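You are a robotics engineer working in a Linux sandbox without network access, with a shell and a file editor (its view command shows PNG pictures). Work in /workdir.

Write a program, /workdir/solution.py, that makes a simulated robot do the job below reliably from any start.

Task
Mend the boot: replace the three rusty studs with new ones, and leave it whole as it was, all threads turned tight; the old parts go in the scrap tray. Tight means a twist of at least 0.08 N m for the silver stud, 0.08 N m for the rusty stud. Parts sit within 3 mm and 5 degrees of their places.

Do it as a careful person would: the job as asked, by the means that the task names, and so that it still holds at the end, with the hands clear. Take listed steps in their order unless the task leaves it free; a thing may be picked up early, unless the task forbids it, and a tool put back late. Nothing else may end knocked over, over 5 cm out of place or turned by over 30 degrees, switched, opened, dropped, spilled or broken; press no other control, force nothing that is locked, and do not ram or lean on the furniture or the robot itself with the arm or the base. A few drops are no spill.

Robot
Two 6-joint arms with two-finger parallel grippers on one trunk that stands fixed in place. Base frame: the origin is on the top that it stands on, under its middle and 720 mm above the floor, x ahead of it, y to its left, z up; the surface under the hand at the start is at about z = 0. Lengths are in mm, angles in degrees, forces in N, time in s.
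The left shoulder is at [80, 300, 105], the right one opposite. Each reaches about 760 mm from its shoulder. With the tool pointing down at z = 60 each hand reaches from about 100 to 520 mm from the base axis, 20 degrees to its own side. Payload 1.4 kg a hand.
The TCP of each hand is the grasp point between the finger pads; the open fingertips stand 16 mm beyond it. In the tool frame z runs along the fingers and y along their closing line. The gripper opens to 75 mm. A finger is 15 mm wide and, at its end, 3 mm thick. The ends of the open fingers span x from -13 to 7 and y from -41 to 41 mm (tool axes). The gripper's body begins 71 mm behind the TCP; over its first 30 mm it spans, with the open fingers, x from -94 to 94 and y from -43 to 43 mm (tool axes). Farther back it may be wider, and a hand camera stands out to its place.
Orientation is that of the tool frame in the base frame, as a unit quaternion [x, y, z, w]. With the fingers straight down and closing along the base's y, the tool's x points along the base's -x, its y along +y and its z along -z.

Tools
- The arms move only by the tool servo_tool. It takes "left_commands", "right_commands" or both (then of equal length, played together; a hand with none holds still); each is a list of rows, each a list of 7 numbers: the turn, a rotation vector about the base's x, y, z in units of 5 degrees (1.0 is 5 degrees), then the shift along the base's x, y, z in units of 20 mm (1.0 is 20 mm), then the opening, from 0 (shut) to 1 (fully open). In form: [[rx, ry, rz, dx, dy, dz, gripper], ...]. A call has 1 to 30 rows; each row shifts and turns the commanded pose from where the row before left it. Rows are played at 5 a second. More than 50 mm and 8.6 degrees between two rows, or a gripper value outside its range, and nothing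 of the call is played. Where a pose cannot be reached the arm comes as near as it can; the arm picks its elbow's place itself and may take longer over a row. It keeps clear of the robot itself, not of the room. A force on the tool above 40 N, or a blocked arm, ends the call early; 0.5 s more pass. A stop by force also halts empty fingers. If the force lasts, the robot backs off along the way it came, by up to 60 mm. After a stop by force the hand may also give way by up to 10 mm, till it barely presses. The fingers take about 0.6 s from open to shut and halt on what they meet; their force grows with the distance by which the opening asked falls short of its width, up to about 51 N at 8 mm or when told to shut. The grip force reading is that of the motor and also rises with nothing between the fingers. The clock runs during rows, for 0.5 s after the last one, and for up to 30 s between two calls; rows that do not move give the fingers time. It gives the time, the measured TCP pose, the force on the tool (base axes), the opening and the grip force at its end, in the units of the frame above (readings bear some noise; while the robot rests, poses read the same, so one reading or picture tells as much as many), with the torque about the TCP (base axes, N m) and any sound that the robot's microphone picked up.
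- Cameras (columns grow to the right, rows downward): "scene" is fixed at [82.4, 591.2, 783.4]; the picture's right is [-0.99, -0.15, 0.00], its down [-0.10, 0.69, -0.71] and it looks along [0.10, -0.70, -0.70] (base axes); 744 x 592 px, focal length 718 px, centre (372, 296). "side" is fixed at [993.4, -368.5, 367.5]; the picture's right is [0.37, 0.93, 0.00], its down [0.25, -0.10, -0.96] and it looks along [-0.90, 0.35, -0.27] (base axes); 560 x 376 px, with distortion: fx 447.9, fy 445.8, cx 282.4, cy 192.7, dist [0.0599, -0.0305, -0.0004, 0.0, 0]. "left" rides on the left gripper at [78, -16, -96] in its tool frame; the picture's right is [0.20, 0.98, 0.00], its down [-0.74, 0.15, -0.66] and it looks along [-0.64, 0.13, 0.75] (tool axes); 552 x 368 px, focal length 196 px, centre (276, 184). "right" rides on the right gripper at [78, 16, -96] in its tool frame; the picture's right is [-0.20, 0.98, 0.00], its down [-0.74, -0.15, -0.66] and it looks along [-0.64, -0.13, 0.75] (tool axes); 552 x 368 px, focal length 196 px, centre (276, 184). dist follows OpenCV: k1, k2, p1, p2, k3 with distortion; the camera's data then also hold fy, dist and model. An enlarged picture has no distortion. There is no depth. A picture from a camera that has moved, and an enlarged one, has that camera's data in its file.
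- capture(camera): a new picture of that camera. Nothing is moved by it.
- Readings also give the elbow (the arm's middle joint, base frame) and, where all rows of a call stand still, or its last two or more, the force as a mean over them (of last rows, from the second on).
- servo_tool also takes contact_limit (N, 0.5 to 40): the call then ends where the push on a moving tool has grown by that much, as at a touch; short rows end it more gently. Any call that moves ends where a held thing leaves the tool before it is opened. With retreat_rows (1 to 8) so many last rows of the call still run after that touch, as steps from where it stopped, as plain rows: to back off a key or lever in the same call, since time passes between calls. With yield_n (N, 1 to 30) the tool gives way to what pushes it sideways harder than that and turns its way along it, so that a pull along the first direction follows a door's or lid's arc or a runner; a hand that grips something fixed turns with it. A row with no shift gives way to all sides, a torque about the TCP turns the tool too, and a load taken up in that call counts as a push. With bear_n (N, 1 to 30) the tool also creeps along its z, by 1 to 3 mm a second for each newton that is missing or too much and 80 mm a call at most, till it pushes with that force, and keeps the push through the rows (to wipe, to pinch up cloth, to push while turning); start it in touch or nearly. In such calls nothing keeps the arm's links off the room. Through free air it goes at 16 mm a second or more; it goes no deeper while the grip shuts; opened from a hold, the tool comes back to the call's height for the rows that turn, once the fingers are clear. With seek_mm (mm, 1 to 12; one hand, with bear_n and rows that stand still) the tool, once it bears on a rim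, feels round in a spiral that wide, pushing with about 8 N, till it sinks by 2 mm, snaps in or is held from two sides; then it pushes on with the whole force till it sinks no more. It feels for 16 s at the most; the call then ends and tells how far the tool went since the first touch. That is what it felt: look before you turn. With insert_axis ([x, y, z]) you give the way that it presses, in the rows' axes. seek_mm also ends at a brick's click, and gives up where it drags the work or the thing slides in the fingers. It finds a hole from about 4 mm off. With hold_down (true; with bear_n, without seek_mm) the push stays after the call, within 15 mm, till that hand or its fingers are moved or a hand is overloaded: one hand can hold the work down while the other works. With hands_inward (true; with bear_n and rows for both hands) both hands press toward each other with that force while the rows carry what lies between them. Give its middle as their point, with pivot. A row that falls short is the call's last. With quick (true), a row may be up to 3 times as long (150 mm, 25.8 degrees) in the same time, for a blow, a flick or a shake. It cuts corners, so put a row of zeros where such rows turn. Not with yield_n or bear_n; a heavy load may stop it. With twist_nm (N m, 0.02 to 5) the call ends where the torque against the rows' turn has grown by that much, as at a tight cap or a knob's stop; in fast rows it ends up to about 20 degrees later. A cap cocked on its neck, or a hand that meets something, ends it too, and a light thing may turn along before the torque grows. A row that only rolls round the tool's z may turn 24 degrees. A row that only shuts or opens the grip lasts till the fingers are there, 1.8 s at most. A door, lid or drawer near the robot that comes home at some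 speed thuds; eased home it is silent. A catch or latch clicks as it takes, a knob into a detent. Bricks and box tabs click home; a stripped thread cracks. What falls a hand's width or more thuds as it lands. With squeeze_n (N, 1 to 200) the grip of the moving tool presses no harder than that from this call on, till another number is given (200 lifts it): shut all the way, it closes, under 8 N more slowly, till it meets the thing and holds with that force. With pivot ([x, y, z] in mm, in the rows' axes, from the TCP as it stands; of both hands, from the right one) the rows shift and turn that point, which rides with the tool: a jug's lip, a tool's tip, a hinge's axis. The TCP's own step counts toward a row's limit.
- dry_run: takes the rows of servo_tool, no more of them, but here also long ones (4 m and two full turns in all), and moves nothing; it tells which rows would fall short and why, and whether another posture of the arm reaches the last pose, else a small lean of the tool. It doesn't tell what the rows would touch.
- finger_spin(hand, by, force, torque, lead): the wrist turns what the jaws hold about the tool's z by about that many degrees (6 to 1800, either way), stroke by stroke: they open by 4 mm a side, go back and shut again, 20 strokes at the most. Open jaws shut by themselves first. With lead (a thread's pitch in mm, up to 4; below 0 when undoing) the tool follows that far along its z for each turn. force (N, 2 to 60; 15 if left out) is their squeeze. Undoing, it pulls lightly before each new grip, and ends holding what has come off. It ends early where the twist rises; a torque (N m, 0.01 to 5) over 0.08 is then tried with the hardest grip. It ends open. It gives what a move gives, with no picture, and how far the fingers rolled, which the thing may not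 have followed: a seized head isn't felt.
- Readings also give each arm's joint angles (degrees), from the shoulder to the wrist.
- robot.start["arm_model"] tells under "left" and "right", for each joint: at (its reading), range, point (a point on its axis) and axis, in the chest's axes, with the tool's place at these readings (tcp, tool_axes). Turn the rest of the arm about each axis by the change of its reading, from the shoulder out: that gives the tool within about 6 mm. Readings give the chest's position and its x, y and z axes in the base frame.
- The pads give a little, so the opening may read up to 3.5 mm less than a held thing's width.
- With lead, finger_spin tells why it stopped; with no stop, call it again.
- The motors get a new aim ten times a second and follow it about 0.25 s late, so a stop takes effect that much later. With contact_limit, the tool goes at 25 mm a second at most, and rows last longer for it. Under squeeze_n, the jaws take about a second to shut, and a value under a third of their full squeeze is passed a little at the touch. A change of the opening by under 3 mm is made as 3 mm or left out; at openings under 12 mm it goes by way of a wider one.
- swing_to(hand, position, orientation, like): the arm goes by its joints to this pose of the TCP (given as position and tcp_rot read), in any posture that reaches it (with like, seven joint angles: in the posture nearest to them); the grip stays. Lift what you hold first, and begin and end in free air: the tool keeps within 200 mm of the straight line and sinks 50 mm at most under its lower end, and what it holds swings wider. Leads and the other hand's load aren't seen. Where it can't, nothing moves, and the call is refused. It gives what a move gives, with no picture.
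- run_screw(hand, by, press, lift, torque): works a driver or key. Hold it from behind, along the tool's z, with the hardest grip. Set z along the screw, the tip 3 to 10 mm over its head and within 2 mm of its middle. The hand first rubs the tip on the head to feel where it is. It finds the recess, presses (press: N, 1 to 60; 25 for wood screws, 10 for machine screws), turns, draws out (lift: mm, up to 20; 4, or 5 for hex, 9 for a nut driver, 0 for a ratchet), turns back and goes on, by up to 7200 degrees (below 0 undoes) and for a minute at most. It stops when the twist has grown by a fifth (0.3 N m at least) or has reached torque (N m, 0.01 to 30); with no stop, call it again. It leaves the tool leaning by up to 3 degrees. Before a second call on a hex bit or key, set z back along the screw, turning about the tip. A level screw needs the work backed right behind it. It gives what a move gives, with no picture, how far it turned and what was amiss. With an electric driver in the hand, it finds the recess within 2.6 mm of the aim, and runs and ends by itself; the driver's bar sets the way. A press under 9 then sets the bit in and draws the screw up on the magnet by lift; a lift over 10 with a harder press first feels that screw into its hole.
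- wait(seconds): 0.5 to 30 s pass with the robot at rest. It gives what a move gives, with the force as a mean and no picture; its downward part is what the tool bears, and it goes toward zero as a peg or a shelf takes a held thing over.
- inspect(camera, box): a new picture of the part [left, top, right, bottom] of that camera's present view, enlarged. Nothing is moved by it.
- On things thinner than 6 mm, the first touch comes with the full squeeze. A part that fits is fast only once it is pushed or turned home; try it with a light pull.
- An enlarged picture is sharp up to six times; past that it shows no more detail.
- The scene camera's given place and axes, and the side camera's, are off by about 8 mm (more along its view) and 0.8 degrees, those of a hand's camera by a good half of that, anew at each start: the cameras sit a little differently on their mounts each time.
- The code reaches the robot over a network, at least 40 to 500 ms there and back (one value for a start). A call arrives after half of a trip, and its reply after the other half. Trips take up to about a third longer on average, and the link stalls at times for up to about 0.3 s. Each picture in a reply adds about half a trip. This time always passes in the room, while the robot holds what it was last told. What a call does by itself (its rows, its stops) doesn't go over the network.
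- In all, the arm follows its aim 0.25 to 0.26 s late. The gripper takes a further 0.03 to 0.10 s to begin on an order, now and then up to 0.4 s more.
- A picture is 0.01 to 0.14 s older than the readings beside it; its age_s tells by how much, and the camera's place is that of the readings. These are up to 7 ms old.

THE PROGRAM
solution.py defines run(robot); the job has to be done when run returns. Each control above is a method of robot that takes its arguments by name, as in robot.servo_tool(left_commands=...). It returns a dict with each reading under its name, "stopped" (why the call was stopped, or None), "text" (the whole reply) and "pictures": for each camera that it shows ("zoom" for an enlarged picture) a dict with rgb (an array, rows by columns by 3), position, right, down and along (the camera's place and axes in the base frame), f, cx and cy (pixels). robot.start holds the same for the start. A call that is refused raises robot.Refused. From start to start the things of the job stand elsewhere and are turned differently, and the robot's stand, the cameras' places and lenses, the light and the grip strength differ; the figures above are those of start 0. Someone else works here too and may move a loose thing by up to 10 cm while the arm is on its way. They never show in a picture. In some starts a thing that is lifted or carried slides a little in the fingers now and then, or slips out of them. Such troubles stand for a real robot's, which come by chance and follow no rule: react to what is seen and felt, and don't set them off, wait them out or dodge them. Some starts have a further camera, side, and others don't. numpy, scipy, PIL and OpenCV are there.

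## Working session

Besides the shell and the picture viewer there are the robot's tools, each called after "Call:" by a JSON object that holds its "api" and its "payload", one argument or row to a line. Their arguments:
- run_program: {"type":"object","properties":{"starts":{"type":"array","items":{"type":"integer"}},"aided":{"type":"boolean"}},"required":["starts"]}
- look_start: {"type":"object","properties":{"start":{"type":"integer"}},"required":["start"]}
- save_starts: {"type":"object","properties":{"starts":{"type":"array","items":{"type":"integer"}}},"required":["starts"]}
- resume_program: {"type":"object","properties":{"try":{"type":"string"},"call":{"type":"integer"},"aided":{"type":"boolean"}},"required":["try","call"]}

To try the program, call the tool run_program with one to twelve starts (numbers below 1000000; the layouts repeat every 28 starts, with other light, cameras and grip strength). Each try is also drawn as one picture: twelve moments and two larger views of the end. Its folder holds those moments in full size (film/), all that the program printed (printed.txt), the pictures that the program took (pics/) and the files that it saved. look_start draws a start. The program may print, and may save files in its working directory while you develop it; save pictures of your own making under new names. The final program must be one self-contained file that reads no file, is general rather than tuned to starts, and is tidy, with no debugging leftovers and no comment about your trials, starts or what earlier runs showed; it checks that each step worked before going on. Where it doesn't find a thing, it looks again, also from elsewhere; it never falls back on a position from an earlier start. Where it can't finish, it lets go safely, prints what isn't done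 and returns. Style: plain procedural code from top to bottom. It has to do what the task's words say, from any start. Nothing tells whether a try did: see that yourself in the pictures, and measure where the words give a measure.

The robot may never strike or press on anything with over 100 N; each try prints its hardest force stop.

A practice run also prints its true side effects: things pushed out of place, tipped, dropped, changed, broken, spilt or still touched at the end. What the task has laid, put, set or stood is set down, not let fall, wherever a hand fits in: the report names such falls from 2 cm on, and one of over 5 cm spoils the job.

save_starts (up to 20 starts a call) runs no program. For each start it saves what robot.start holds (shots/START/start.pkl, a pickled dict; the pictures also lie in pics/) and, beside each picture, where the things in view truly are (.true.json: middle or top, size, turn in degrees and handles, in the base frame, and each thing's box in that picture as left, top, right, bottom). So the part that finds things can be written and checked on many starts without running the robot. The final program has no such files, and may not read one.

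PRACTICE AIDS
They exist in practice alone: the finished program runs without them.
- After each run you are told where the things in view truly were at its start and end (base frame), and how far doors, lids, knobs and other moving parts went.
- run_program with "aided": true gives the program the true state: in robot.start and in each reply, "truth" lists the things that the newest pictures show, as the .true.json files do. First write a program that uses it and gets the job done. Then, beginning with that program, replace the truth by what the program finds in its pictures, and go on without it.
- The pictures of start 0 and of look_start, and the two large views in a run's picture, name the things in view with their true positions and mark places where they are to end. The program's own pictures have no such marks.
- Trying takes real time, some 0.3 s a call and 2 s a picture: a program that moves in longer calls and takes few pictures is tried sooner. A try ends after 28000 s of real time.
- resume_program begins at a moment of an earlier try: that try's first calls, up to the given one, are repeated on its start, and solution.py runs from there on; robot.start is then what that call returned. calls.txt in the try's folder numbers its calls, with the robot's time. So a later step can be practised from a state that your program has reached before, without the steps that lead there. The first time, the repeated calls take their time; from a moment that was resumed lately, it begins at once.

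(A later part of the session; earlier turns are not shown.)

```bash
cd /workdir && cat src/b_edges.py src/c_models.py
```

```text
# ---------------------------------------------------------------- fitting models to pictures
# A model is a function of the eye's place that gives the visible edges, as rows of point and tangent.


def along_line(corners, step, closed=False, trim=0.0):
    """Evenly spaced edge rows along a polyline."""
    corners = np.asarray(corners, float)
    sides = np.diff(np.vstack([corners, corners[:1]]) if closed else corners, axis=0)
    lengths = np.linalg.norm(sides, axis=1)
    keep = lengths > 1e-6
    sides, lengths, corners = sides[keep], lengths[keep], corners[:len(keep)][keep]
    marks = np.r_[0, np.cumsum(lengths)]
    count = max(1, round((marks[-1] - 2 * trim) / step))
    s = trim + (np.arange(count) + 0.5) * (marks[-1] - 2 * trim) / count
    i = np.clip(np.searchsorted(marks, s) - 1, 0, len(lengths) - 1)
    tangents = sides[i] / lengths[i, None]
    return np.c_[corners[i] + tangents * (s - marks[i])[:, None], tangents]


def ring(centre, radius, count):
    a = np.arange(count) * 2 * np.pi / count
    outward = np.c_[np.cos(a), np.sin(a), np.zeros(count)]
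    return np.c_[centre + radius * outward, np.cross(UP, outward)]


def outline(profile, eye, step):
    """Silhouette of a convex turned body with the profile (radius, height)."""
    view = unit(eye - UP * profile[:, 1].mean())
    across = unit(np.cross(view, [0.013, 0.007, 1]))
    a = (np.arange(48)[:, None] + 0.5) * np.pi / 24
    normal = np.cos(a) * across + np.sin(a) * np.cross(view, across) + view * 0.8 * profile[:, 0].max() / np.linalg.norm(eye)
    radial = np.hypot(normal[:, :1], normal[:, 1:2]) + 1e-9
    k = np.argmax(radial * profile[:, 0] + normal[:, 2:] * profile[:, 1], axis=1)
    return along_line(np.c_[normal[:, :2] / radial * profile[k, :1], profile[k, 1]], step, True)


def unhidden(edges, eye, inside, depth=28.0):
    """The edges whose line of sight doesn't pass through the solid that inside tells."""
    rays = eye - edges[:, :3]
    rays /= np.linalg.norm(rays, axis=1)[:, None]
    samples = edges[:, None, :3] + np.geomspace(0.7, depth, 14)[:, None] * rays[:, None]
    return edges[~inside(samples).any(axis=1)]


def placed(edges, p, R):
    return np.c_[edges[:, :3] @ R.T + p, edges[:, 3:] @ R.T]


def project(picture, points):
    d = (np.asarray(points, float) - picture['eye']) @ picture['axes']
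    return picture['centre'] + picture['f'] * d[..., :2] / np.maximum(d[..., 2:], 1.0)


def on_level(picture, pixels, z):
    """Where the rays through these pixels meet the height z."""
    pixels = np.asarray(pixels, float)
    rays = np.concatenate([(pixels - picture['centre']) / picture['f'], np.ones(pixels.shape[:-1] + (1,))], -1) @ picture['axes'].T
    return picture['eye'] + rays * (z - picture['eye'][2]) / np.minimum(rays[..., 2:], -1e-3)


def in_view(picture, points, margin=3):
    """Which points show in the picture, clear of its border and of the hand."""
    height, width = picture['hidden'].shape
    u, v = np.moveaxis(project(picture, points), -1, 0)
    inside = (u > margin) & (u < width - margin) & (v > margin) & (v < height - margin)
    return inside & (picture['hidden'][np.clip(v, 0, height - 1).astype(int), np.clip(u, 0, width - 1).astype(int)] == 0)


def visible(picture, model, p, R):
    edges = placed(model((picture['eye'] - p) @ R), p, R)
    return edges[in_view(picture, edges[:, :3])]


def edge_normals(picture, edges):
    pixels = project(picture, edges[:, :3])
    tangents = project(picture, edges[:, :3] + 0.1 * edges[:, 3:]) - pixels
    tangents /= np.linalg.norm(tangents, axis=1)[:, None] + 1e-9
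    return pixels, np.c_[-tangents[:, 1], tangents[:, 0]]


def contrast(picture, pixels, normals, blur=0.9):
    """Contrast across edges with these normals at the pixels (edges by samples by 2)."""
    key = ('gradient', round(blur, 1))
    if key not in picture:
        smooth = cv2.GaussianBlur(np.sqrt(picture['rgb'].astype(np.float32) + 6) * 10, (0, 0), key[1])
        picture[key] = [cv2.Sobel(smooth, cv2.CV_32F, dx, 1 - dx, scale=0.125) for dx in (1, 0)]
    at = (pixels - 0.5).astype(np.float32)
    gx, gy = (cv2.remap(g, at, None, cv2.INTER_LINEAR) for g in picture[key])
    nx, ny = normals.astype(np.float32).T[:, :, None, None]
    across, along = gx * nx + gy * ny, gy * nx - gx * ny
    across, along = (np.sqrt(np.einsum('ijk,ijk->ij', g, g) / 3) for g in (across, along))
    return np.maximum(across - 0.7 * along, 0)


def match_edges(picture, edges, reach):
    """For each edge: its pixel, normal, distance to the best edge within reach and that edge's weight."""
    pixels, normals = edge_normals(picture, edges)
    s = np.arange(-reach, reach + 0.1, 0.5)
    g = contrast(picture, pixels[:, None] + s[:, None] * normals[:, None], normals)
    peak = np.zeros(g.shape, bool)
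    peak[:, 1:-1] = (g[:, 1:-1] >= g[:, :-2]) & (g[:, 1:-1] > g[:, 2:])
    merit = peak * g / (g + 2.5) * np.exp(-0.5 * (s / (0.7 * reach)) ** 2)
    k, i = np.clip(merit.argmax(axis=1), 1, len(s) - 2), np.arange(len(edges))
    a, b, c = g[i, k - 1], g[i, k], g[i, k + 1]
    distance = s[k] + 0.5 * np.clip((a - c) / (2 * (a - 2 * b + c) - 1e-6), -1, 1)
    return pixels, normals, distance, np.where(merit.max(axis=1) > 0, b ** 2 / (b ** 2 + 1), 0)


def fit(pictures, model, p, R, reaches, doubt=(30, 30, 30, 10, 10, 10), prior=None, axes=np.eye(3)):
    """Refines a model's pose. Returns it with the share of edges found and the information matrix."""
    p0, R0 = prior or (p, R)
    stiffness = np.asarray(doubt, float) ** -2
    for reach in reaches:
        rows = []
        for picture in pictures:
            edges = visible(picture, model, p, R)
            if len(edges) < 8:
                continue
            pixels, normals, distance, weight = match_edges(picture, edges, reach)
            depth = (edges[:, :3] - picture['eye']) @ picture['axes'][:, 2:]
            slope = np.c_[picture['f'] * normals, -(normals * (pixels - picture['centre'])).sum(axis=1)] @ picture['axes'].T / depth
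            rows.append(np.c_[slope @ axes, np.radians(np.cross(edges[:, :3] - p, slope)) @ axes, distance, weight])
        if not rows:
            return p, R, 0.0, np.zeros((6, 6))
        rows = np.vstack(rows)
        J, distance, weight = rows[:, :6], rows[:, 6], rows[:, 7]
        back = np.r_[(p0 - p) @ axes, rotvec(R0 @ R.T) @ axes]
        step, scale = np.zeros(6), max(0.6, 0.3 * reach)
        for _ in range(5):
            w = weight / (1 + ((distance - J @ step) / scale) ** 2) ** 2 / (2 * scale) ** 2
            information = J.T @ (J * w[:, None])
            step = np.linalg.solve(information + np.diag(stiffness), J.T @ (w * distance) + back * stiffness)
        p, R = p + axes @ step[:3], rot(axes @ step[3:]) @ R
    return p, R, float(np.mean(weight * np.exp(-0.5 * ((distance - J @ step) / 0.8) ** 2))), information


def grid(axes, spans, steps):
    ticks = [np.arange(-int(span / step), int(span / step) + 1) * step for span, step in zip(spans, steps)]
    return np.stack([t.ravel() for t in np.meshgrid(*ticks)], axis=1) @ np.asarray(axes)


def best_shift(picture, edges, shifts, blur):
    """The shift under which the edges meet most contrast, and its score."""
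    if len(edges) < 8:
        return np.zeros(3), 0.0
    normals, scores = edge_normals(picture, edges)[1], []
    for part in np.array_split(shifts, len(shifts) // 4000 + 1):
        points = edges[:, None, :3] + part
        g = contrast(picture, project(picture, points), normals, blur) * blur
        scores.append(np.where(in_view(picture, points), g / (g + 2.5), 0.1).mean(axis=0))
    scores = np.concatenate(scores)
    return shifts[scores.argmax()], float(scores.max())


# ---------------------------------------------------------------- shapes
# Stud axes: the origin is under the hexagon's middle, z runs to the dome and x to a corner.

HEX_RADIUS, HEX_HEIGHT, SHANK = 17 / np.sqrt(3), 9.0, 6.0
DOME = np.array([[7.95, 9.0], [6.1, 15.5], [5.8, 16.4], [4.95, 17.25], [3.6, 17.95], [1.9, 18.4], [0.0, 18.55]])
CORNERS = [spin(a) @ [HEX_RADIUS, 0, 0] for a in range(0, 361, 60)]
FLATS = np.array([spin(a)[:, 0] for a in (30, 90, 150)])
HEX_EDGES = np.vstack([along_line(ends, 1.5, trim=0.6) for a, b in zip(CORNERS, CORNERS[1:])
                       for ends in ([a, b], [a + UP * HEX_HEIGHT, b + UP * HEX_HEIGHT], [a, a + UP * HEX_HEIGHT])])

# Boot axes: the origin is in the middle of the sole's face, x runs to the toe and z up.
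SOLE_HEIGHT, BOSS_RADIUS, BOSS_HEIGHT = 107.0, 10.75, 7.0
SEATS = np.array([[x, side * y, BOSS_HEIGHT] for x, y in ((-98.2, 21.4), (24.4, 29.85), (81.2, 25.9)) for side in (-1, 1)])
SOLE = np.array([[-131.9, 3.0], [-127.9, 19.5], [-117.6, 30.2], [-105, 33.6], [-93, 35.4], [-60, 34.5], [-30, 34.5], [-21, 35.2],
                 [0, 39.5], [25, 45.35], [59, 46.7], [81, 43.75], [100, 37.2], [111.5, 30.3], [127.3, 14.0], [131.9, 3.0]])
SOLE_RIM = np.c_[np.vstack([SOLE * [1, -1], SOLE[::-1]]), np.zeros(2 * len(SOLE))]
STRIPE = [[-70.2, -4.75, 1.1], [103.8, -4.75, 1.1], [103.8, 4.75, 1.1], [-70.2, 4.75, 1.1]]
BOOT_EDGES = np.vstack([along_line(SOLE_RIM, 3, True), along_line(SOLE_RIM - 5.8 * UP, 3, True), along_line(STRIPE, 2.5, True)]
                       + [ring(seat - UP * drop, BOSS_RADIUS, 30) for seat in SEATS for drop in (0, BOSS_HEIGHT)])


def in_stud(points):
    radius, z = np.hypot(points[..., 0], points[..., 1]), points[..., 2]
    hexagon = (np.abs(points @ FLATS.T).max(axis=-1) < 8.42) & (z > 0.08) & (z < HEX_HEIGHT - 0.08)
    dome = (z > HEX_HEIGHT - 0.1) & (radius < np.interp(z, DOME[:, 1], DOME[:, 0]) - 0.25)
    return hexagon | dome | ((z > 0.1 - SHANK) & (z < 0.1) & (radius < 2.3))


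def stud_model(eye):
    shank = np.array([[2.5, 0.0], [2.5, -SHANK]])
    return unhidden(np.vstack([HEX_EDGES, outline(DOME, eye, 1.5), outline(shank, eye, 1.2)]), eye, in_stud)


def boot_model(eye):
    """The sole with its bosses, and the domes of the studs that are known to sit tight."""
    seated = SEATS[[state in ('rusty', 'silver') for state in STATE['seats']]]

    def inside(points):
        solid = (points[..., 2] < -0.05) & (np.abs(points[..., 1]) < np.interp(points[..., 0], *SOLE.T, left=-1, right=-1) - 0.1)
        for seat, state in zip(SEATS, STATE['seats']):
            top = -0.05 if state == 'empty' else 15
            solid |= (np.hypot(points[..., 0] - seat[0], points[..., 1] - seat[1]) < BOSS_RADIUS - 0.15 - 0.25 * np.maximum(points[..., 2] - seat[2], 0)) & (points[..., 2] < seat[2] + top)
        return solid

    domes = [placed(outline(DOME, eye - seat, 1.5), seat, np.eye(3)) for seat in seated]
    return unhidden(np.vstack([BOOT_EDGES] + domes), eye, inside, 40)


def finger_edges(width):
    lines = np.array([[[6, 3.0, 15], [6, 7.7, -11]], [[6, 7.7, -11], [6, 12.2, -22]], [[6, 0.5, 16], [6, 2.6, 16]],
                      [[5, 0, 16], [-5, 0, 16]], [[-7, 0, 14.9], [-30.6, 0.8, -12]]]) + [0, width / 2, 0]
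    return np.vstack([along_line(ends * [1, side, 1], 1.0) for ends in lines for side in (-1, 1)])


def hand_solids(width):
    """Convex parts that cover the fingers and the gripper's front, in tool axes."""
    tip = [(6.5, 16.5, 3.3), (-7, 16.5, 3.3), (6.5, -11, 8.2), (-31, -11, 8.2)]
    root = [(6.5, -11, 8.2), (-31, -11, 8.2), (8, -70, 36), (-56, -40, 20), (-95, -60, 25)]
    fingers = [np.array([[x, side * (width / 2 + y), z] for x, z, thick in part for y in (0, thick)])
               for part in (tip, root) for side in (-1, 1)]
    return fingers + [np.array([[x, y, z] for x in (-95, 9) for y in (-50, 50) for z in (-66, -100)])]
```

```bash
cd /workdir && cat src/d_sight.py src/e_ways.py dev/z_dev.py dev/x_exp.py dev/b.sh dev/g.py
```

```text
# ---------------------------------------------------------------- the hand cameras


def as_picture(data):
    return dict(rgb=data['rgb'], f=data['f'], centre=np.array([data['cx'], data['cy']]), eye=np.array(data['position']),
                axes=np.column_stack([data['right'], data['down'], data['along']]), hidden=np.zeros(data['rgb'].shape[:2], np.uint8))


def shoot(camera, box=None):
    if box is None:
        return as_picture(call('capture', camera=camera)['pictures'][camera])
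    return as_picture(call('inspect', camera=camera, box=[int(round(side)) for side in box])['pictures']['zoom'])


def zoom_box(hand, point, zoom):
    """The part of a hand's view that shows a point (tool axes) enlarged."""
    camera = ARM[hand]['camera']
    half = camera['size'] / 2 / zoom
    middle = np.clip(project(camera, point), half, camera['size'] - half)
    return np.r_[middle - half, middle + half]


def calibrate_camera(hand):
    """Finds the hand camera's true place on the gripper from the open fingers."""
    p, R = read_pose(hand)
    whole = as_picture(STATE['robot'].start['pictures'][hand])
    camera = ARM[hand]['camera'] = dict(f=whole['f'], centre=whole['centre'], size=np.array(whole['hidden'].shape[::-1]))
    edges = finger_edges(reading(hand, 'grip_width'))
    picture = shoot(hand, np.r_[whole['centre'] - [90, 79], whole['centre'] + [94, 44]])
    step = max(0.5, 156 / picture['f'])
    shifts = grid(picture['axes'].T, [17, 17, 28], [step, step, 2.5])
    shift, _ = best_shift(picture, placed(edges[::2], p, R), shifts, 1.2)
    p, R, quality, _ = fit([picture], lambda eye: edges, p + shift, R, [5, 3, 2, 2], (12, 12, 12, 0.4, 0.4, 0.4), (p, R))
    camera.update(eye=(picture['eye'] - p) @ R, axes=R.T @ picture['axes'])
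    return quality


def put_camera(hand, picture):
    """Sets a hand's picture at the place where that hand is believed to be."""
    p, R = tool(hand)
    camera = ARM[hand]['camera']
    picture.update(eye=p + R @ camera['eye'], axes=R @ camera['axes'])
    return p, R


def look(hand, at=None, zoom=3.0):
    """A picture from a hand, whole or enlarged about the point at, with the hand itself masked."""
    p, R = tool(hand)
    picture = shoot(hand, None if at is None else zoom_box(hand, (at - p) @ R, zoom))
    put_camera(hand, picture)
    solids = [solid @ R.T + p for solid in hand_solids(reading(hand, 'grip_width') + 1)]
    for solid in solids:
        cv2.fillConvexPoly(picture['hidden'], cv2.convexHull(np.round(project(picture, solid)).astype(np.int32)), 1)
    picture['hidden'] = cv2.dilate(picture['hidden'], np.ones((3, 3)))
    return picture


def learn(hand, thing, p, R, information):
    """Shares the difference between a thing's believed and seen pose between it and the arm's errors (a Kalman step)."""
    arm = ARM[hand]
    q = joints(hand)
    travel = np.abs(q - arm.get('sighted at', q)).max()
    spread = arm.get('spread', np.diag(np.r_[[1.5] * 6, [5] * 3, [1] * 3] ** 2))
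    spread = spread + np.diag(np.r_[[0] * 6, [0.5 + 0.01 * travel] * 3, [0.25 + 0.005 * travel] * 3] ** 2)
    lever = np.eye(6)
    lever[:3, 3:] = np.radians(np.cross(np.eye(3), thing['p'] - tool(hand, q)[0])).T
    H = np.c_[-lever @ np.c_[forward(hand, q)[2], np.eye(6)], np.eye(6)[:, [0, 1, 5]]]
    stiffness = np.diag(np.r_[np.zeros(12), (thing['doubt'] * np.array([1, 1, 0.5])) ** -2.0])
    stiffness[:12, :12] = np.linalg.inv(spread)
    spread = np.linalg.inv(stiffness + H.T @ information @ H)
    step = spread @ H.T @ information @ np.r_[p - thing['p'], rotvec(R @ thing['R'].T)]
    arm.update(offsets=arm['offsets'] + step[:6], shift=arm['shift'] + step[6:9], twist=rot(step[9:12]) @ arm['twist'], spread=spread[:12, :12])
    arm['sighted at'] = q
    thing.update(p=thing['p'] + np.r_[step[12:14], 0], R=spin(step[14]) @ thing['R'], doubt=1.0)


def sight(hand, thing, pictures, span=0):
    """Fits a thing that stands level to a hand's pictures, and corrects both. Returns the share of edges found."""
    p, R, model = thing['p'], thing['R'], thing['model']
    if span:
        step = max(2.0, span / 10)
        p = p + best_shift(pictures[0], visible(pictures[0], model, p, R)[::3], grid(np.eye(3), [span, span, min(span, 20)], [step] * 3), 2.5)[0]
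        p, R, _, _ = fit(pictures[:1], model, p, R, [12, 10, 8, 6])
    p, R, quality, information = fit(pictures, model, p, R, [6, 4, 3, 2, 2])
    if quality > thing['enough']:
        for _ in range(2):
            p_tool, R_tool = tool(hand)
            learn(hand, thing, p, R, information)
            p_new, R_new = [put_camera(hand, picture) for picture in pictures][0]
            p, R = p_new + R_new @ R_tool.T @ (p - p_tool), R_new @ R_tool.T @ R
            if np.linalg.norm(p_new - p_tool) < 2:
                break
    return quality


# ---------------------------------------------------------------- choosing poses and ways

CLEAR_HEIGHT = 155.0        # above the boot's studs and whatever stands round the work
POLE_RADIUS = 45.0          # room left round the robot's mast


def hand_points(width):
    """Points on the outside of a gripper, its camera and its wrist, in tool axes."""
    half, lines = width / 2, []
    for side in (-1, 1):
        for y in side * np.array([[half] * 4, [half + 3, half + 8, half + 20, max(half + 25, 43)]]):
            lines += [np.c_[[-6, -31, -56, -94], y, [16, -11, -40, -68]], np.c_[[6, 6, 6, 8], y, [16, -11, -40, -68]]]
    lines += [[[-94, -43, z], [-94, 43, z]] for z in (-68, -100)] + [[[x, -32, z], [x, 32, z]] for x, z in ((65, -95), (100, -95), (100, -125))]
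    return np.vstack([along_line(line, 5, trim=-2.5)[:, :3] for line in lines] + [ring([-44, 0, z], 36, 12)[:, :3] for z in (-130, -170, -210)])


def posture(hand, p, R):
    """Joint angles for a pose, as far from the limits as there are any."""
    turn = bearing(hand, p) * ARM[hand]['model']['axis'][0][2]
    roll = wrap(heading(R[:, 1]) - 90 - bearing(hand, p)) * ARM[hand]['model']['axis'][6][2]
    q = solve(hand, p, R, [turn, 15, 90, 50, 90, roll])
    q[5] = wrap(q[5])
    return q


def leaning(hand, p, R, least=3.0):
    """Joint angles for a pose, with the tool leaning outward by as little as the wrist needs."""
    axis = spin(bearing(hand, p)) @ [0, -1, 0]
    for lean in range(0, 70, 3):
        q = posture(hand, p, rot(axis * lean) @ R)
        if q[3] < ARM[hand]['limits'][3, 1] - least:
            break
    return q


def lowest(hand, q):
    p, R = tool(hand, q)
    return p[2] + (np.array([[6, 0, 25], [-6, 0, 25], [-94, 43, -68], [-94, -43, -68], [100, 32, -95], [100, -32, -95]]) @ R[2]).min()


def travel(hand, p, R, **options):
    """Goes up, over everything and down again to a pose."""
    p0, R0 = tool(hand)
    start, goal = joints(hand), leaning(hand, p, R)
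    rise = leaning(hand, p0 + UP * max(0, CLEAR_HEIGHT - lowest(hand, start)), R0)
    above = leaning(hand, p + UP * max(0, CLEAR_HEIGHT - lowest(hand, goal)), R)
    if np.isnan([goal, rise, above]).any():
        return 'out of reach'
    over = between(hand, rise, above)
    for q in over:
        q[2] += max(0, CLEAR_HEIGHT - lowest(hand, q)) / min(-2.0, forward(hand, q)[2][2, 2])
    return follow(hand, line(hand, *tool(hand, rise), rate=12) + over + line(hand, *tool(hand, goal), rate=12, start=above), rate=12, **options)


import pickle, builtins, time, os
def log(*a):
    with open('log.txt', 'a') as f: builtins.print(*a, file=f)
np.set_printoptions(precision=2, suppress=True, linewidth=200)
def begin(robot):
    STATE['robot'] = robot; STATE['reading'] = robot.start
    for h in ARM: set_up_arm(h)
def show(h, tag=''):
    r = STATE['reading']; p, R = tool(h)
    log(tag, p.round(1), 'yaw', round(heading(-R[:, 0])), 'z', R[:2, 2], 'F', r[h + '_force'], 'Tz', r[h + '_wrist_torque'][2], 'w', r[h + '_grip_width'], r[h + '_finger_force'], r['stopped'] or '')
def studs(truth, kind=None):
    return [t for t in truth if t['name'].endswith(' stud') and (kind is None or t['name'].startswith(kind))]
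def truth_of(near):
    T = STATE['robot'].capture(camera='scene').get('truth') or []
    t = min(studs(T), key=lambda t: np.linalg.norm(np.array(t['centre']) - near))
    return t['name'], t['centre'], t['yaw'], t['tilt'], t['foot_top_z']
def _plain(x):
    if isinstance(x, dict): return {k: _plain(v) for k, v in x.items() if k not in ('robot', 'reading')}
    if callable(x): return ('FUNC', x.__name__)
    return x
def _live(x):
    if isinstance(x, dict): return {k: _live(v) for k, v in x.items()}
    if isinstance(x, tuple) and len(x) == 2 and isinstance(x[0], str) and x[0] == 'FUNC': return globals()[x[1]]
    return x
def save_state(name='state'): pickle.dump((_plain(STATE), _plain(ARM)), open(name + '.pkl', 'wb'))
def load_state(robot, f):
    a, b = pickle.load(open(f'/workdir/runs/{f}.pkl', 'rb')); STATE.update(_live(a)); ARM.update(_live(b)); STATE['robot'] = robot; STATE['reading'] = robot.start
    if 'time' not in robot.start: call('wait', seconds=0.5)
def draw(pic, E, im=None, col=(0, 255, 0), k=1):
    if im is None:
        im = (255 * (pic['rgb'][:, :, ::-1] / 255.) ** 0.75).astype(np.uint8)
        if k != 1: im = cv2.resize(im, None, fx=k, fy=k, interpolation=cv2.INTER_CUBIC)
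    for u in project(pic, E[:, :3]) * k: cv2.circle(im, (int(u[0]), int(u[1])), 1 if k > 1 else 0, col, -1)
    return im
if 'look' in globals():
    _look = look
    def look(hand, *a, **k):
        pic = _look(hand, *a, **k); STATE['n'] = STATE.get('n', 0) + 1
        pickle.dump(dict(pic, tool=tool(hand), hand=hand, q=joints(hand), tag=STATE.get('tag'), width=reading(hand, 'grip_width'), seats=list(STATE.get('seats', [])), boot={k: v for k, v in STATE.get('boot', {}).items() if k != 'model'}), open(f"p{STATE['n']:03d}.pkl", 'wb'))
        return pic

def seat(k, z=0.0): return STATE['boot']['p'] + STATE['boot']['R'] @ SEATS[k] + UP * z
def truth_boot(robot):
    t = [t for t in robot.start['truth'] if t['name'] == 'football boot'][0]
    STATE['boot'] = dict(p=np.r_[t['centre'][:2], SOLE_HEIGHT], R=spin(t['yaw']), model=boot_model, doubt=3.0, enough=0.45)
    STATE['seats'] = ['rusty', 'silver', 'silver', 'rusty', 'rusty', 'silver']
def sb(h, k=None, span=0):
    pics = [look(h)] + ([look(h, seat(k, 4))] if k is not None else []); p0 = tool(h)[0]
    q = sight(h, STATE['boot'], pics, span); log('  sight', round(q, 2), 'jump', tool(h)[0] - p0, 'off', ARM[h]['offsets'], ARM[h]['shift'], rotvec(ARM[h]['twist']), 'boot', STATE['boot']['p'][:2])
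    return pics
def held_fit(h, pic, guess, tag, span=(5, 1, 6), doubt=(5, 1, 5, 3, 5, 5)):
    pt, Rt = tool(h); p, R = pt + Rt @ guess[0], Rt @ guess[1]
    p = p + best_shift(pic, visible(pic, stud_model, p, R), grid(Rt.T, span, [0.5, 0.5, 0.5]), 2.0)[0]
    p, R, q, A = fit([pic], stud_model, p, R, [8, 5, 3, 2, 2], doubt, axes=Rt)
    cv2.imwrite(f'{tag}.png', draw(pic, visible(pic, stud_model, p, R)))
    held = (Rt.T @ (p - pt), Rt.T @ R); log('  held', held[0], held[1][:, 2], round(q, 2)); return held
#!/bin/bash
cd /workdir; cat src/[a-y]_*.py dev/z_dev.py dev/x_exp.py "$@" > solution.py; python3 -m py_compile solution.py
import sys,glob,json,pickle,time; sys.path.insert(0,'/workdir/dev')
from sheet import sheet
for f in sorted(glob.glob('/workdir/src/[a-y]_*.py')): exec(open(f).read())
np.set_printoptions(precision=2, suppress=True, linewidth=200)
def L(f): return pickle.load(open(f,'rb'))
def truth(s):
    T={}
    for f in glob.glob(f'/workdir/shots/{s}/pics/*.true.json'):
        d=json.load(open(f)); d=d if isinstance(d,list) else d.get('things',d)
        for t in d:
            if 'centre' in t: T[(t['name'],tuple(t['centre']))]=t
    return list(T.values())
def setup(s):
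    STATE['reading']=L(f'/workdir/shots/{s}/start.pkl')
    for h in ARM: set_up_arm(h)
    T=truth(s); t=[t for t in T if t['name']=='football boot'][0]
    STATE['boot']=dict(p=np.r_[t['centre'][:2],SOLE_HEIGHT],R=spin(t['yaw']),model=boot_model,doubt=3.0,enough=0.45)
    STATE['seats']=['rusty','silver','silver','rusty','rusty','silver']
    return T
def draw(pic, E, im=None, col=(0, 255, 0), k=1):
    if im is None:
        im = (255 * (pic['rgb'][:, :, ::-1] / 255.) ** 0.75).astype(np.uint8)
        if k != 1: im = cv2.resize(im, None, fx=k, fy=k, interpolation=cv2.INTER_CUBIC)
    for u in project(pic, E[:, :3]) * k: cv2.circle(im, (int(u[0]), int(u[1])), 1 if k > 1 else 0, col, -1)
    return im
```

```bash
cd /workdir && cat dev/e12.py dev/e13.py dev/e14.py dev/e15.py dev/t11.py dev/sheet.py; ls runs/019_start9 runs/019_start9/*/ | head -120
```

```text
def run(robot):
    begin(robot); truth_boot(robot); h = 'right'; k = 4; t0 = time.time()
    log('cal', calibrate_camera(h))
    az = bearing(h, seat(k)); y0 = az - 90 + wrap(heading(STATE['boot']['R'][:, 0]) - az + 90, 60)
    if y0 + 180 > az + 108: y0 -= 60
    span = 180 if y0 > az - 108 else 120
    if span == 120: y0 += 60
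    log(az, y0, span)
    swing(h, solve(h, seat(k, 70) + spin(az) @ [-60, 0, 0], spin(az) @ rot([0, -8, 0]) @ DOWN))
    sb(h, span=30); grip(h, 0.42)
    move(h, seat(k, 48), spin(y0) @ DOWN); sb(h, span=6); STATE['seats'][k] = 'loose'
    for s in range(22):
        z = 17.5 + s * span / 360
        if s == 0: move(h, seat(k, z), spin(y0) @ DOWN)
        log('before', tool(h)[0] - seat(k, z)); sb(h); settle(h, seat(k, z), spin(y0) @ DOWN, within=1.0, tries=2); log('centred', tool(h)[0] - seat(k, z))
        grip(h, 0, squeeze_n=25); show(h, 'shut')
        rate = 7 if s % 2 == 0 else 12
        move(h, seat(k, z + 1), spin(y0 + span / 2) @ DOWN, rate=rate, free=False) if 0 else None
        q = joints(h); path = []
        for t in np.linspace(0, 1, int(span / rate) + 2)[1:]:
            q = solve(h, seat(k, z + t * span / 360), spin(y0 + t * span) @ DOWN, q); path.append(q)
        follow(h, path, rate=rate, free=False); show(h, f'rolled {rate} {tool(h)[0] - seat(k, z)}'); z0 = tool(h)[0][2]
        if s * span > 1500:
            move(h, tool(h)[0] + 5 * UP, tool(h)[1], free=False); show(h, 'pull')
            if tool(h)[0][2] - z0 > 2.5: break
            move(h, seat(k, z + span / 360), tool(h)[1], free=False)
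        grip(h, 0.42)
        rate = 12 if s % 2 == 0 else 20; q = joints(h); path = []
        for t in np.linspace(1, 0, int(span / rate) + 2)[1:]:
            q = solve(h, seat(k, z + span / 360), spin(y0 + t * span) @ DOWN, q); path.append(q)
        follow(h, path, rate=rate); log(s, rate, time.time() - t0, STATE['reading']['time'])
    STATE['seats'][k] = 'empty'
    move(h, seat(k, 38), spin(az + 30) @ DOWN); pics = sb(h, k); log(truth_of(seat(k)))
    STATE['held'] = held_fit(h, pics[1], (np.array([0, 0, 17.5]), np.diag([1.0, -1, -1]) @ spin(30)), 'held')
    save_state()

def restore(robot):
    STATE['robot'] = robot; call('wait', seconds=0.5)
    st = pickle.load(open('/workdir/shots/0/start.pkl', 'rb')); STATE['reading']['arm_model'] = st['arm_model']
    for h in ARM: set_up_arm(h)
    import glob
    pic = pickle.load(open(sorted(glob.glob('/workdir/runs/016_start0/p0*.pkl'))[-2], 'rb')); p, R = pic['tool']; h = 'right'
    ARM[h].update(offsets=np.array([-0.63, 0.44, 0.57, 0.53, 2.11, 0.32]), shift=np.array([1.42, 0.26, 0.47]), twist=rot([-0.44, -0.81, 0.21]), opening=0,
        camera=dict(f=pic['f'], centre=pic['centre'], size=np.array([552, 368]), eye=(pic['eye'] - p) @ R, axes=R.T @ pic['axes']), spread=np.diag([0.3] * 6 + [1] * 3 + [0.3] * 3))
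    STATE['boot'] = dict(pic['boot'], model=boot_model); STATE['seats'] = pic['seats']
    STATE['held'] = (np.array([0.77, -0.03, 17.64]), np.diag([1.0, -1, -1]) @ spin(30))

def where(h, k, tag):
    pics = [look(h, seat(k, 4), 2.0)]; q = sight(h, STATE['boot'], pics)
    held = STATE['held'] = held_fit(h, pics[0], STATE['held'], tag, (2, 0.5, 2))
    p, R = tool(h); log(tag, 'q', round(q, 2), 'tip', p + R @ (held[0] - 6 * held[1][:, 2]) - seat(k), 'axis', R @ held[1][:, 2], truth_of(seat(k))[1:])

def run(robot):
    restore(robot); h = 'right'; k = 4; az = bearing(h, seat(k)); R = spin(az + 60) @ DOWN
    for j, off in enumerate([(2.5, 0), (0, 1.5), (0, 0)]):
        tip = STATE['held'][0] - 6 * STATE['held'][1][:, 2]; off = np.r_[off, 0]
        move(h, seat(k, 3) + off - R @ tip, R); log('settled', settle(h, seat(k, 1.5) + off, R, tip, within=0.7)); where(h, k, f'a{j}')
        for i in range(2):
            move(h, seat(k, -1 - 2 * i) + off - R @ tip, R, free=False); show(h, f'dn {tool(h)[0] + tool(h)[1] @ tip - seat(k)}')
        where(h, k, f'b{j}')
        if j < 2:
            move(h, seat(k, -3) + off + [0, 5, 0] - R @ tip, R, free=False); show(h, f'side {tool(h)[0] + tool(h)[1] @ tip - seat(k)}'); where(h, k, f'c{j}')
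            move(h, seat(k, 8) + off - R @ tip, R, free=False); show(h, f'up {tool(h)[0] + tool(h)[1] @ tip - seat(k)}')
    save_state()
    for i in range(4):
        move(h, seat(k, -3) - spin(-30 * (i + 1)) @ R @ tip, spin(-30 * (i + 1)) @ R, free=False); show(h, f'cw {tool(h)[0] + tool(h)[1] @ tip - seat(k)}')
    where(h, k, 'd')
    move(h, tool(h)[0] + 6 * UP, tool(h)[1], free=False); show(h, f'pull {tool(h)[0] + tool(h)[1] @ tip - seat(k)}')
    move(h, tool(h)[0], tool(h)[1], free=False)
    save_state('end')

def roll(h, k, z0, z1, y0, y1, rate, **o):
    q = joints(h); path = []
    for t in np.linspace(0, 1, int(abs(y1 - y0) / rate) + 2)[1:]:
        q = solve(h, seat(k, z0 + t * (z1 - z0)), spin(y0 + t * (y1 - y0)) @ DOWN, q); path.append(q)
    return follow(h, path, rate=rate, **o)

def yaw(h): return heading(-tool(h)[1][:, 0])

def run(robot):
    load_state(robot, '017_start0/end'); h = 'right'; k = 4; az = bearing(h, seat(k)); z = 22.5
    for s in range(16):
        y1 = yaw(h); y0 = az + 75 + wrap(y1 - az - 75, 60)
        grip(h, 0.42); roll(h, k, z, z, y1, y0, 20)
        if s % 4 == 0: sb(h)
        settle(h, seat(k, z), spin(y0) @ DOWN, within=1.0, tries=1)
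        grip(h, 0, squeeze_n=25); show(h, 'shut')
        st = roll(h, k, z, z - 0.5, y0, y0 - 180, 7, free=False, twist_nm=0.12); show(h, f'{s} rolled {y0 - yaw(h):.0f}'); z -= 0.5
        if st: break
    log(STATE['reading']['text'][-400:]); log(truth_of(seat(k))); save_state()
    call('wait', seconds=1); show(h, 'wait')
    for i in range(14):
        p, R = ARM[h]['aim']; send(h, [(p, spin(-2) @ R)], rest=1); show(h, f'cw {i} {yaw(h):.1f}')
        if abs(reading(h, 'wrist_torque')[2]) > 0.4: break
    log(truth_of(seat(k)))
    for i in range(20):
        p, R = ARM[h]['aim']; send(h, [(p, spin(2) @ R)], rest=1); show(h, f'ccw {i} {yaw(h):.1f}')
    log(truth_of(seat(k)))

def run(robot):
    begin(robot); truth_boot(robot); h = 'right'; t0 = time.time()
    log('cal', calibrate_camera('right'), calibrate_camera('left')); base = np.array([60, -300, 0.])
    T = {}
    for az in (-35, 5, 45):
        STATE['tag'] = f'survey{az}'
        log(travel(h, base + spin(az) @ [210, 0, 180], spin(az) @ DOWN)); show(h, f'az {az}')
        pic = look(h)
        for x in (0, 276):
            z = shoot(h, [x, 0, x + 276, 184]); put_camera(h, z); pickle.dump(dict(z, q=joints(h), tool=tool(h)), open(f'z{az}_{x}.pkl', 'wb'))
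        if az == -35:
            r = robot.capture(camera='scene'); pickle.dump(as_picture(r['pictures']['scene']), open('scene.pkl', 'wb'))
            for t in r['truth'] + robot.start['truth']:
                if t['name'] == 'silver stud' and t['centre'][2] < 50: T[tuple(t['centre'])] = t
    STATE['tag'] = 'boot'
    c = STATE['boot']['p'] + UP * 75; az = bearing(h, c); c = c - spin(az) @ [40, 0, 0]
    for roll in (0, -70):
        log(travel(h, c, spin(az + roll) @ DOWN)); show(h, 'boot'); sb(h, span=30 if roll == 0 else 8)
    for i, t in enumerate(T.values()):
        c = np.array(t['centre'], float); az = bearing(h, c); STATE['tag'] = t
        for roll, z in ((0, 85), (wrap(t['yaw'] + 90 - az, 180), 70)):
            log(travel(h, np.r_[c[:2], z + 8], spin(az + roll) @ DOWN) if z == 85 else move(h, np.r_[c[:2], z + 8], spin(az + roll) @ DOWN, rate=12)); show(h, 'stud')
            look(h); look(h, c, 4.5)
    save_state(); log(time.time() - t0)
from g import *
def seat(k, z=0.0): return STATE['boot']['p'] + STATE['boot']['R'] @ SEATS[k] + UP * z
def hand_points(width):
    w=width/2; L=[]
    for s in (-1,1):
        for y0,y1,y2,y3 in ((w,w,w,w),(w+3,w+8,w+20,max(w+25,43))):
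            L.append([[-6,s*y0,16],[-31,s*y1,-11],[-56,s*y2,-40],[-94,s*y3,-68]]); L.append([[6,s*y0,16],[6,s*y1,-11],[6,s*y2,-40],[8,s*y3,-68]])
    L+=[[[-94,-43,-68],[-94,43,-68],[-94,43,-100],[-94,-43,-100],[-94,-43,-68]],[[65,0,-95],[100,0,-95],[100,32,-95],[65,32,-95]],[[100,0,-95],[100,0,-125],[100,32,-125],[100,32,-95]]]
    P=[along_line(l,5)[:,:3] for l in L]+[ring(np.array([-44,0,z]),36,12)[:,:3] for z in (-130,-170,-210)]
    return np.vstack(P)
def room(p,R,P,skip=None):
    W=P@R.T+p; B=(W-STATE['boot']['p'])@STATE['boot']['R']
    side=np.maximum(np.abs(B[:,1])-np.interp(B[:,0],*SOLE.T),np.abs(B[:,0])-132)
    d=[np.maximum(side,B[:,2])[P[:,2]<0].min(),(np.hypot(W[:,0],W[:,1])-45).min()]
    for k,(s,st) in enumerate(zip(SEATS,STATE['seats'])):
        if k!=skip: d.append(np.maximum(np.hypot(*(B-s)[:,:2].T)-10.5,B[:,2]-s[2]-(0 if st=='empty' else 19)).min())
    return min(d)
P=hand_points(30)
al=float(sys.argv[1])
def guess(h,p,R):
    best=None
    for q6,q7 in ((90,0),(60,70),(120,-70),(60,-70),(120,70)):
        q=solve(h,p,R,[bearing(h,p)*ARM[h]['model']['axis'][0][2],15,90,50,q6,q7])
        if best is None or leeway(h,q)>leeway(h,best): best=q
        if leeway(h,best)>0: break
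    return best
a=np.radians(al); u_t=np.array([-np.cos(a),0,-np.sin(a)]); c_t=np.array([-1,0,11.])
P0=P
def room2(p,R):
    W=P@R.T+p; B=(W-STATE['boot']['p'])@STATE['boot']['R']
    side=np.maximum(np.abs(B[:,1])-np.interp(B[:,0],*SOLE.T),np.abs(B[:,0])-132)
    d=[np.maximum(side,B[:,2])[P[:,2]<-45].min(),(np.hypot(W[:,0],W[:,1])-45).min()]
    for k,(s,st) in enumerate(zip(SEATS,STATE['seats'])):
        d.append(np.maximum(np.hypot(*(B-s)[:,:2].T)-10.5,B[:,2]-s[2]-(0 if st=='empty' else 19)).min())
    return min(d)
for s in range(0,28):
    setup(s); STATE['seats']=['silver','silver','silver','silver','empty','silver']; h='right'; out=[]
    for k in (0,3,4):
        best=(-99,)
        for yaw in range(0,360,15):
            R=spin(yaw)@turn_onto(DOWN@u_t,UP)@DOWN; p=seat(k,10.5)-R@c_t; r=room(p,R,P,k)
            if r<best[0]: continue
            m=min(leeway(h,guess(h,p,R)),leeway(h,guess(h,p+25*UP,R)))
            if min(m,r)>best[0]: best=(min(m,r),round(m),round(r),round(wrap(heading(-R[:,2])-bearing(h,p))))
        out.append(best[1:])
    best=(-99,)
    for x,y in ((-50,0),(-35,0),(-20,0),(-35,12),(-35,-12),(-20,-12),(-50,12),(55,0),(108,0)):
        c=STATE['boot']['p']+STATE['boot']['R']@[x,y,8.5]
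        for d in range(-130,131,10):
            if abs(d)<65: continue
            R=spin(bearing(h,c)+d)@rot([0,al,0])@DOWN; p=c-R@c_t; r=room2(p,R)
            if r<best[0]: continue
            m=leeway(h,guess(h,p,R)); lay=[leeway(h,guess(h,c+12*UP,spin(bearing(h,c)+d+f)@DOWN)) for f in (0,180)]
            sc=min(m,r,min(lay)+8)
            if sc>best[0]: best=(sc,x,y,d,round(m),round(r),np.round(lay))
    print(s,out,best[1:])
import sys,pickle,cv2,numpy as np
def load(f):
    if f.endswith('.pkl'): return pickle.load(open(f,'rb'))['rgb'][:,:,::-1].copy()
    return cv2.imread(f)
def sheet(ims,cols,out='/workdir/pics/v.png',scale=1.0):
    H=max(i.shape[0] for i in ims); W=max(i.shape[1] for i in ims)
    ims=[np.pad(i,((0,H-i.shape[0]),(0,W-i.shape[1]),(0,0))) for i in ims]
    while len(ims)%cols: ims.append(ims[0]*0)
    a=np.vstack([np.hstack(ims[i:i+cols]) for i in range(0,len(ims),cols)])
    if scale!=1: a=cv2.resize(a,None,fx=scale,fy=scale,interpolation=cv2.INTER_AREA)
    cv2.imwrite(out,a)
if __name__=='__main__':
    cols=int(sys.argv[1]); sc=float(sys.argv[2]); ims=[]
    for f in sys.argv[3:]:
        i=load(f); cv2.putText(i,f.split('/')[-1][:-4],(4,16),0,0.55,(0,255,255),1); ims.append(i)
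    sheet(ims,cols,scale=sc)
runs/019_start9:
calls.txt
film
film.png
log.txt
p001.pkl
p002.pkl
p003.pkl
p004.pkl
p005.pkl
p006.pkl
p007.pkl
p008.pkl
p009.pkl
p010.pkl
p011.pkl
p012.pkl
p013.pkl
p014.pkl
p015.pkl
p016.pkl
p017.pkl
pics
printed.txt
scene.pkl
solution.py
state.pkl
z-35_0.pkl
z-35_276.pkl
z45_0.pkl
z45_276.pkl
z5_0.pkl
z5_276.pkl

runs/019_start9/film/:
00_0s.png
01_6s.png
02_6s.png
03_7s.png
04_12s.png
05_18s.png
06_18s.png
07_23s.png
08_30s.png
09_35s.png
10_35s.png
11_38s.png

runs/019_start9/pics/:
000_left.json
000_left.png
000_right.json
000_right.png
000_scene.json
000_scene.png
000_side.json
000_side.png
001_zoom.json
001_zoom.png
002_zoom.json
002_zoom.png
005_right.json
005_right.png
006_zoom.json
006_zoom.png
007_zoom.json
007_zoom.png
008_scene.json
008_scene.png
010_right.json
010_right.png
011_zoom.json
011_zoom.png
012_zoom.json
012_zoom.png
015_right.json
015_right.png
016_zoom.json
016_zoom.png
017_zoom.json
017_zoom.png
019_right.json
019_right.png
022_right.json
022_right.png
024_right.json
024_right.png
025_zoom.json
025_zoom.png
028_right.json
028_right.png
029_zoom.json
029_zoom.png
031_right.json
031_right.png
032_zoom.json
032_zoom.png
035_right.json
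035_right.png
036_zoom.json
036_zoom.png
038_right.json
038_right.png
040_zoom.json
040_zoom.png
042_right.json
042_right.png
043_zoom.json
043_zoom.png
```

View /workdir/start0/pics/000_scene.png

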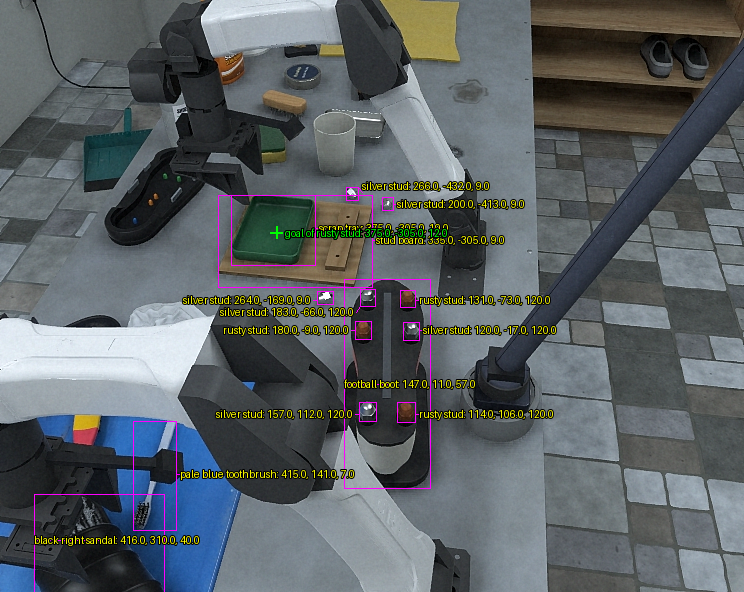

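```bash
cd /workdir && python3 dev/sheet.py 3 1 runs/019_start9/p00[123].pkl runs/019_start23/p00[123].pkl runs/019_start2/p00[123].pkl
```

```text
(no output)
```

View /workdir/pics/v.png

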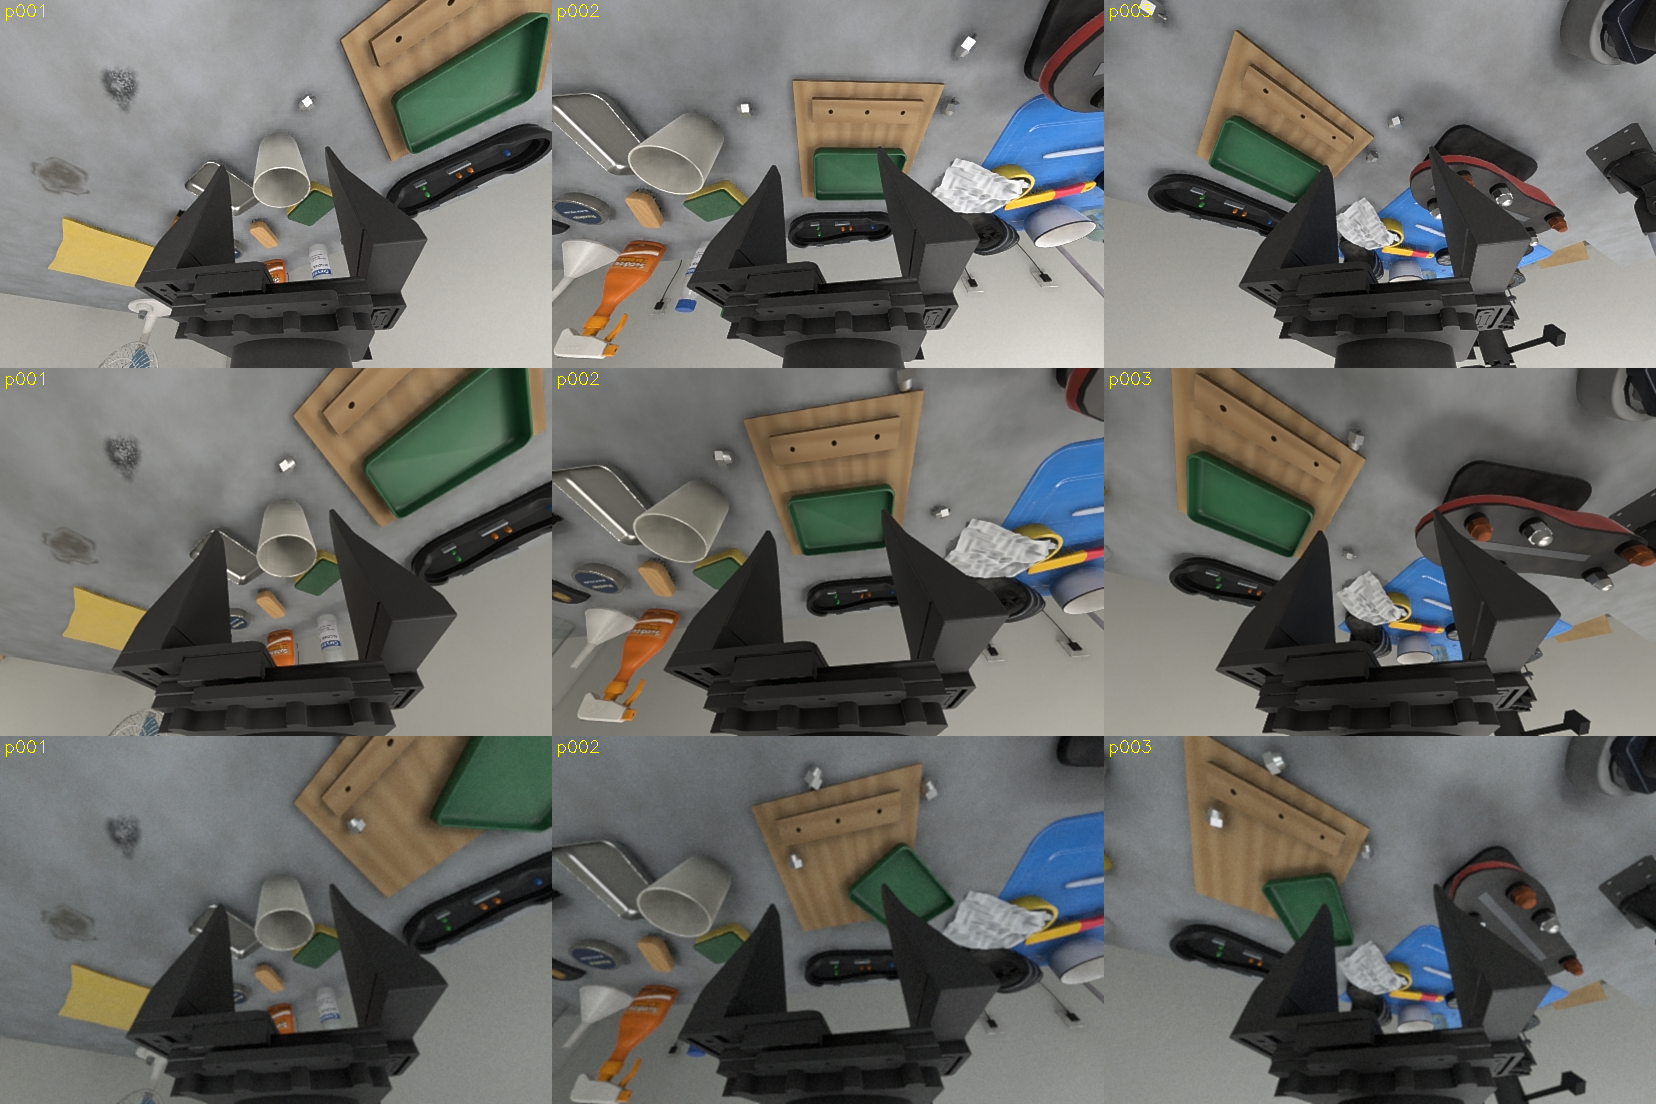

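```bash
cd /workdir && python3 dev/sheet.py 4 0.75 runs/019_start9/p00[6-9].pkl runs/019_start9/p01[0-7].pkl runs/019_start2/p00[6-9].pkl runs/019_start2/p01[0-7].pkl
```

```text
(no output)
```

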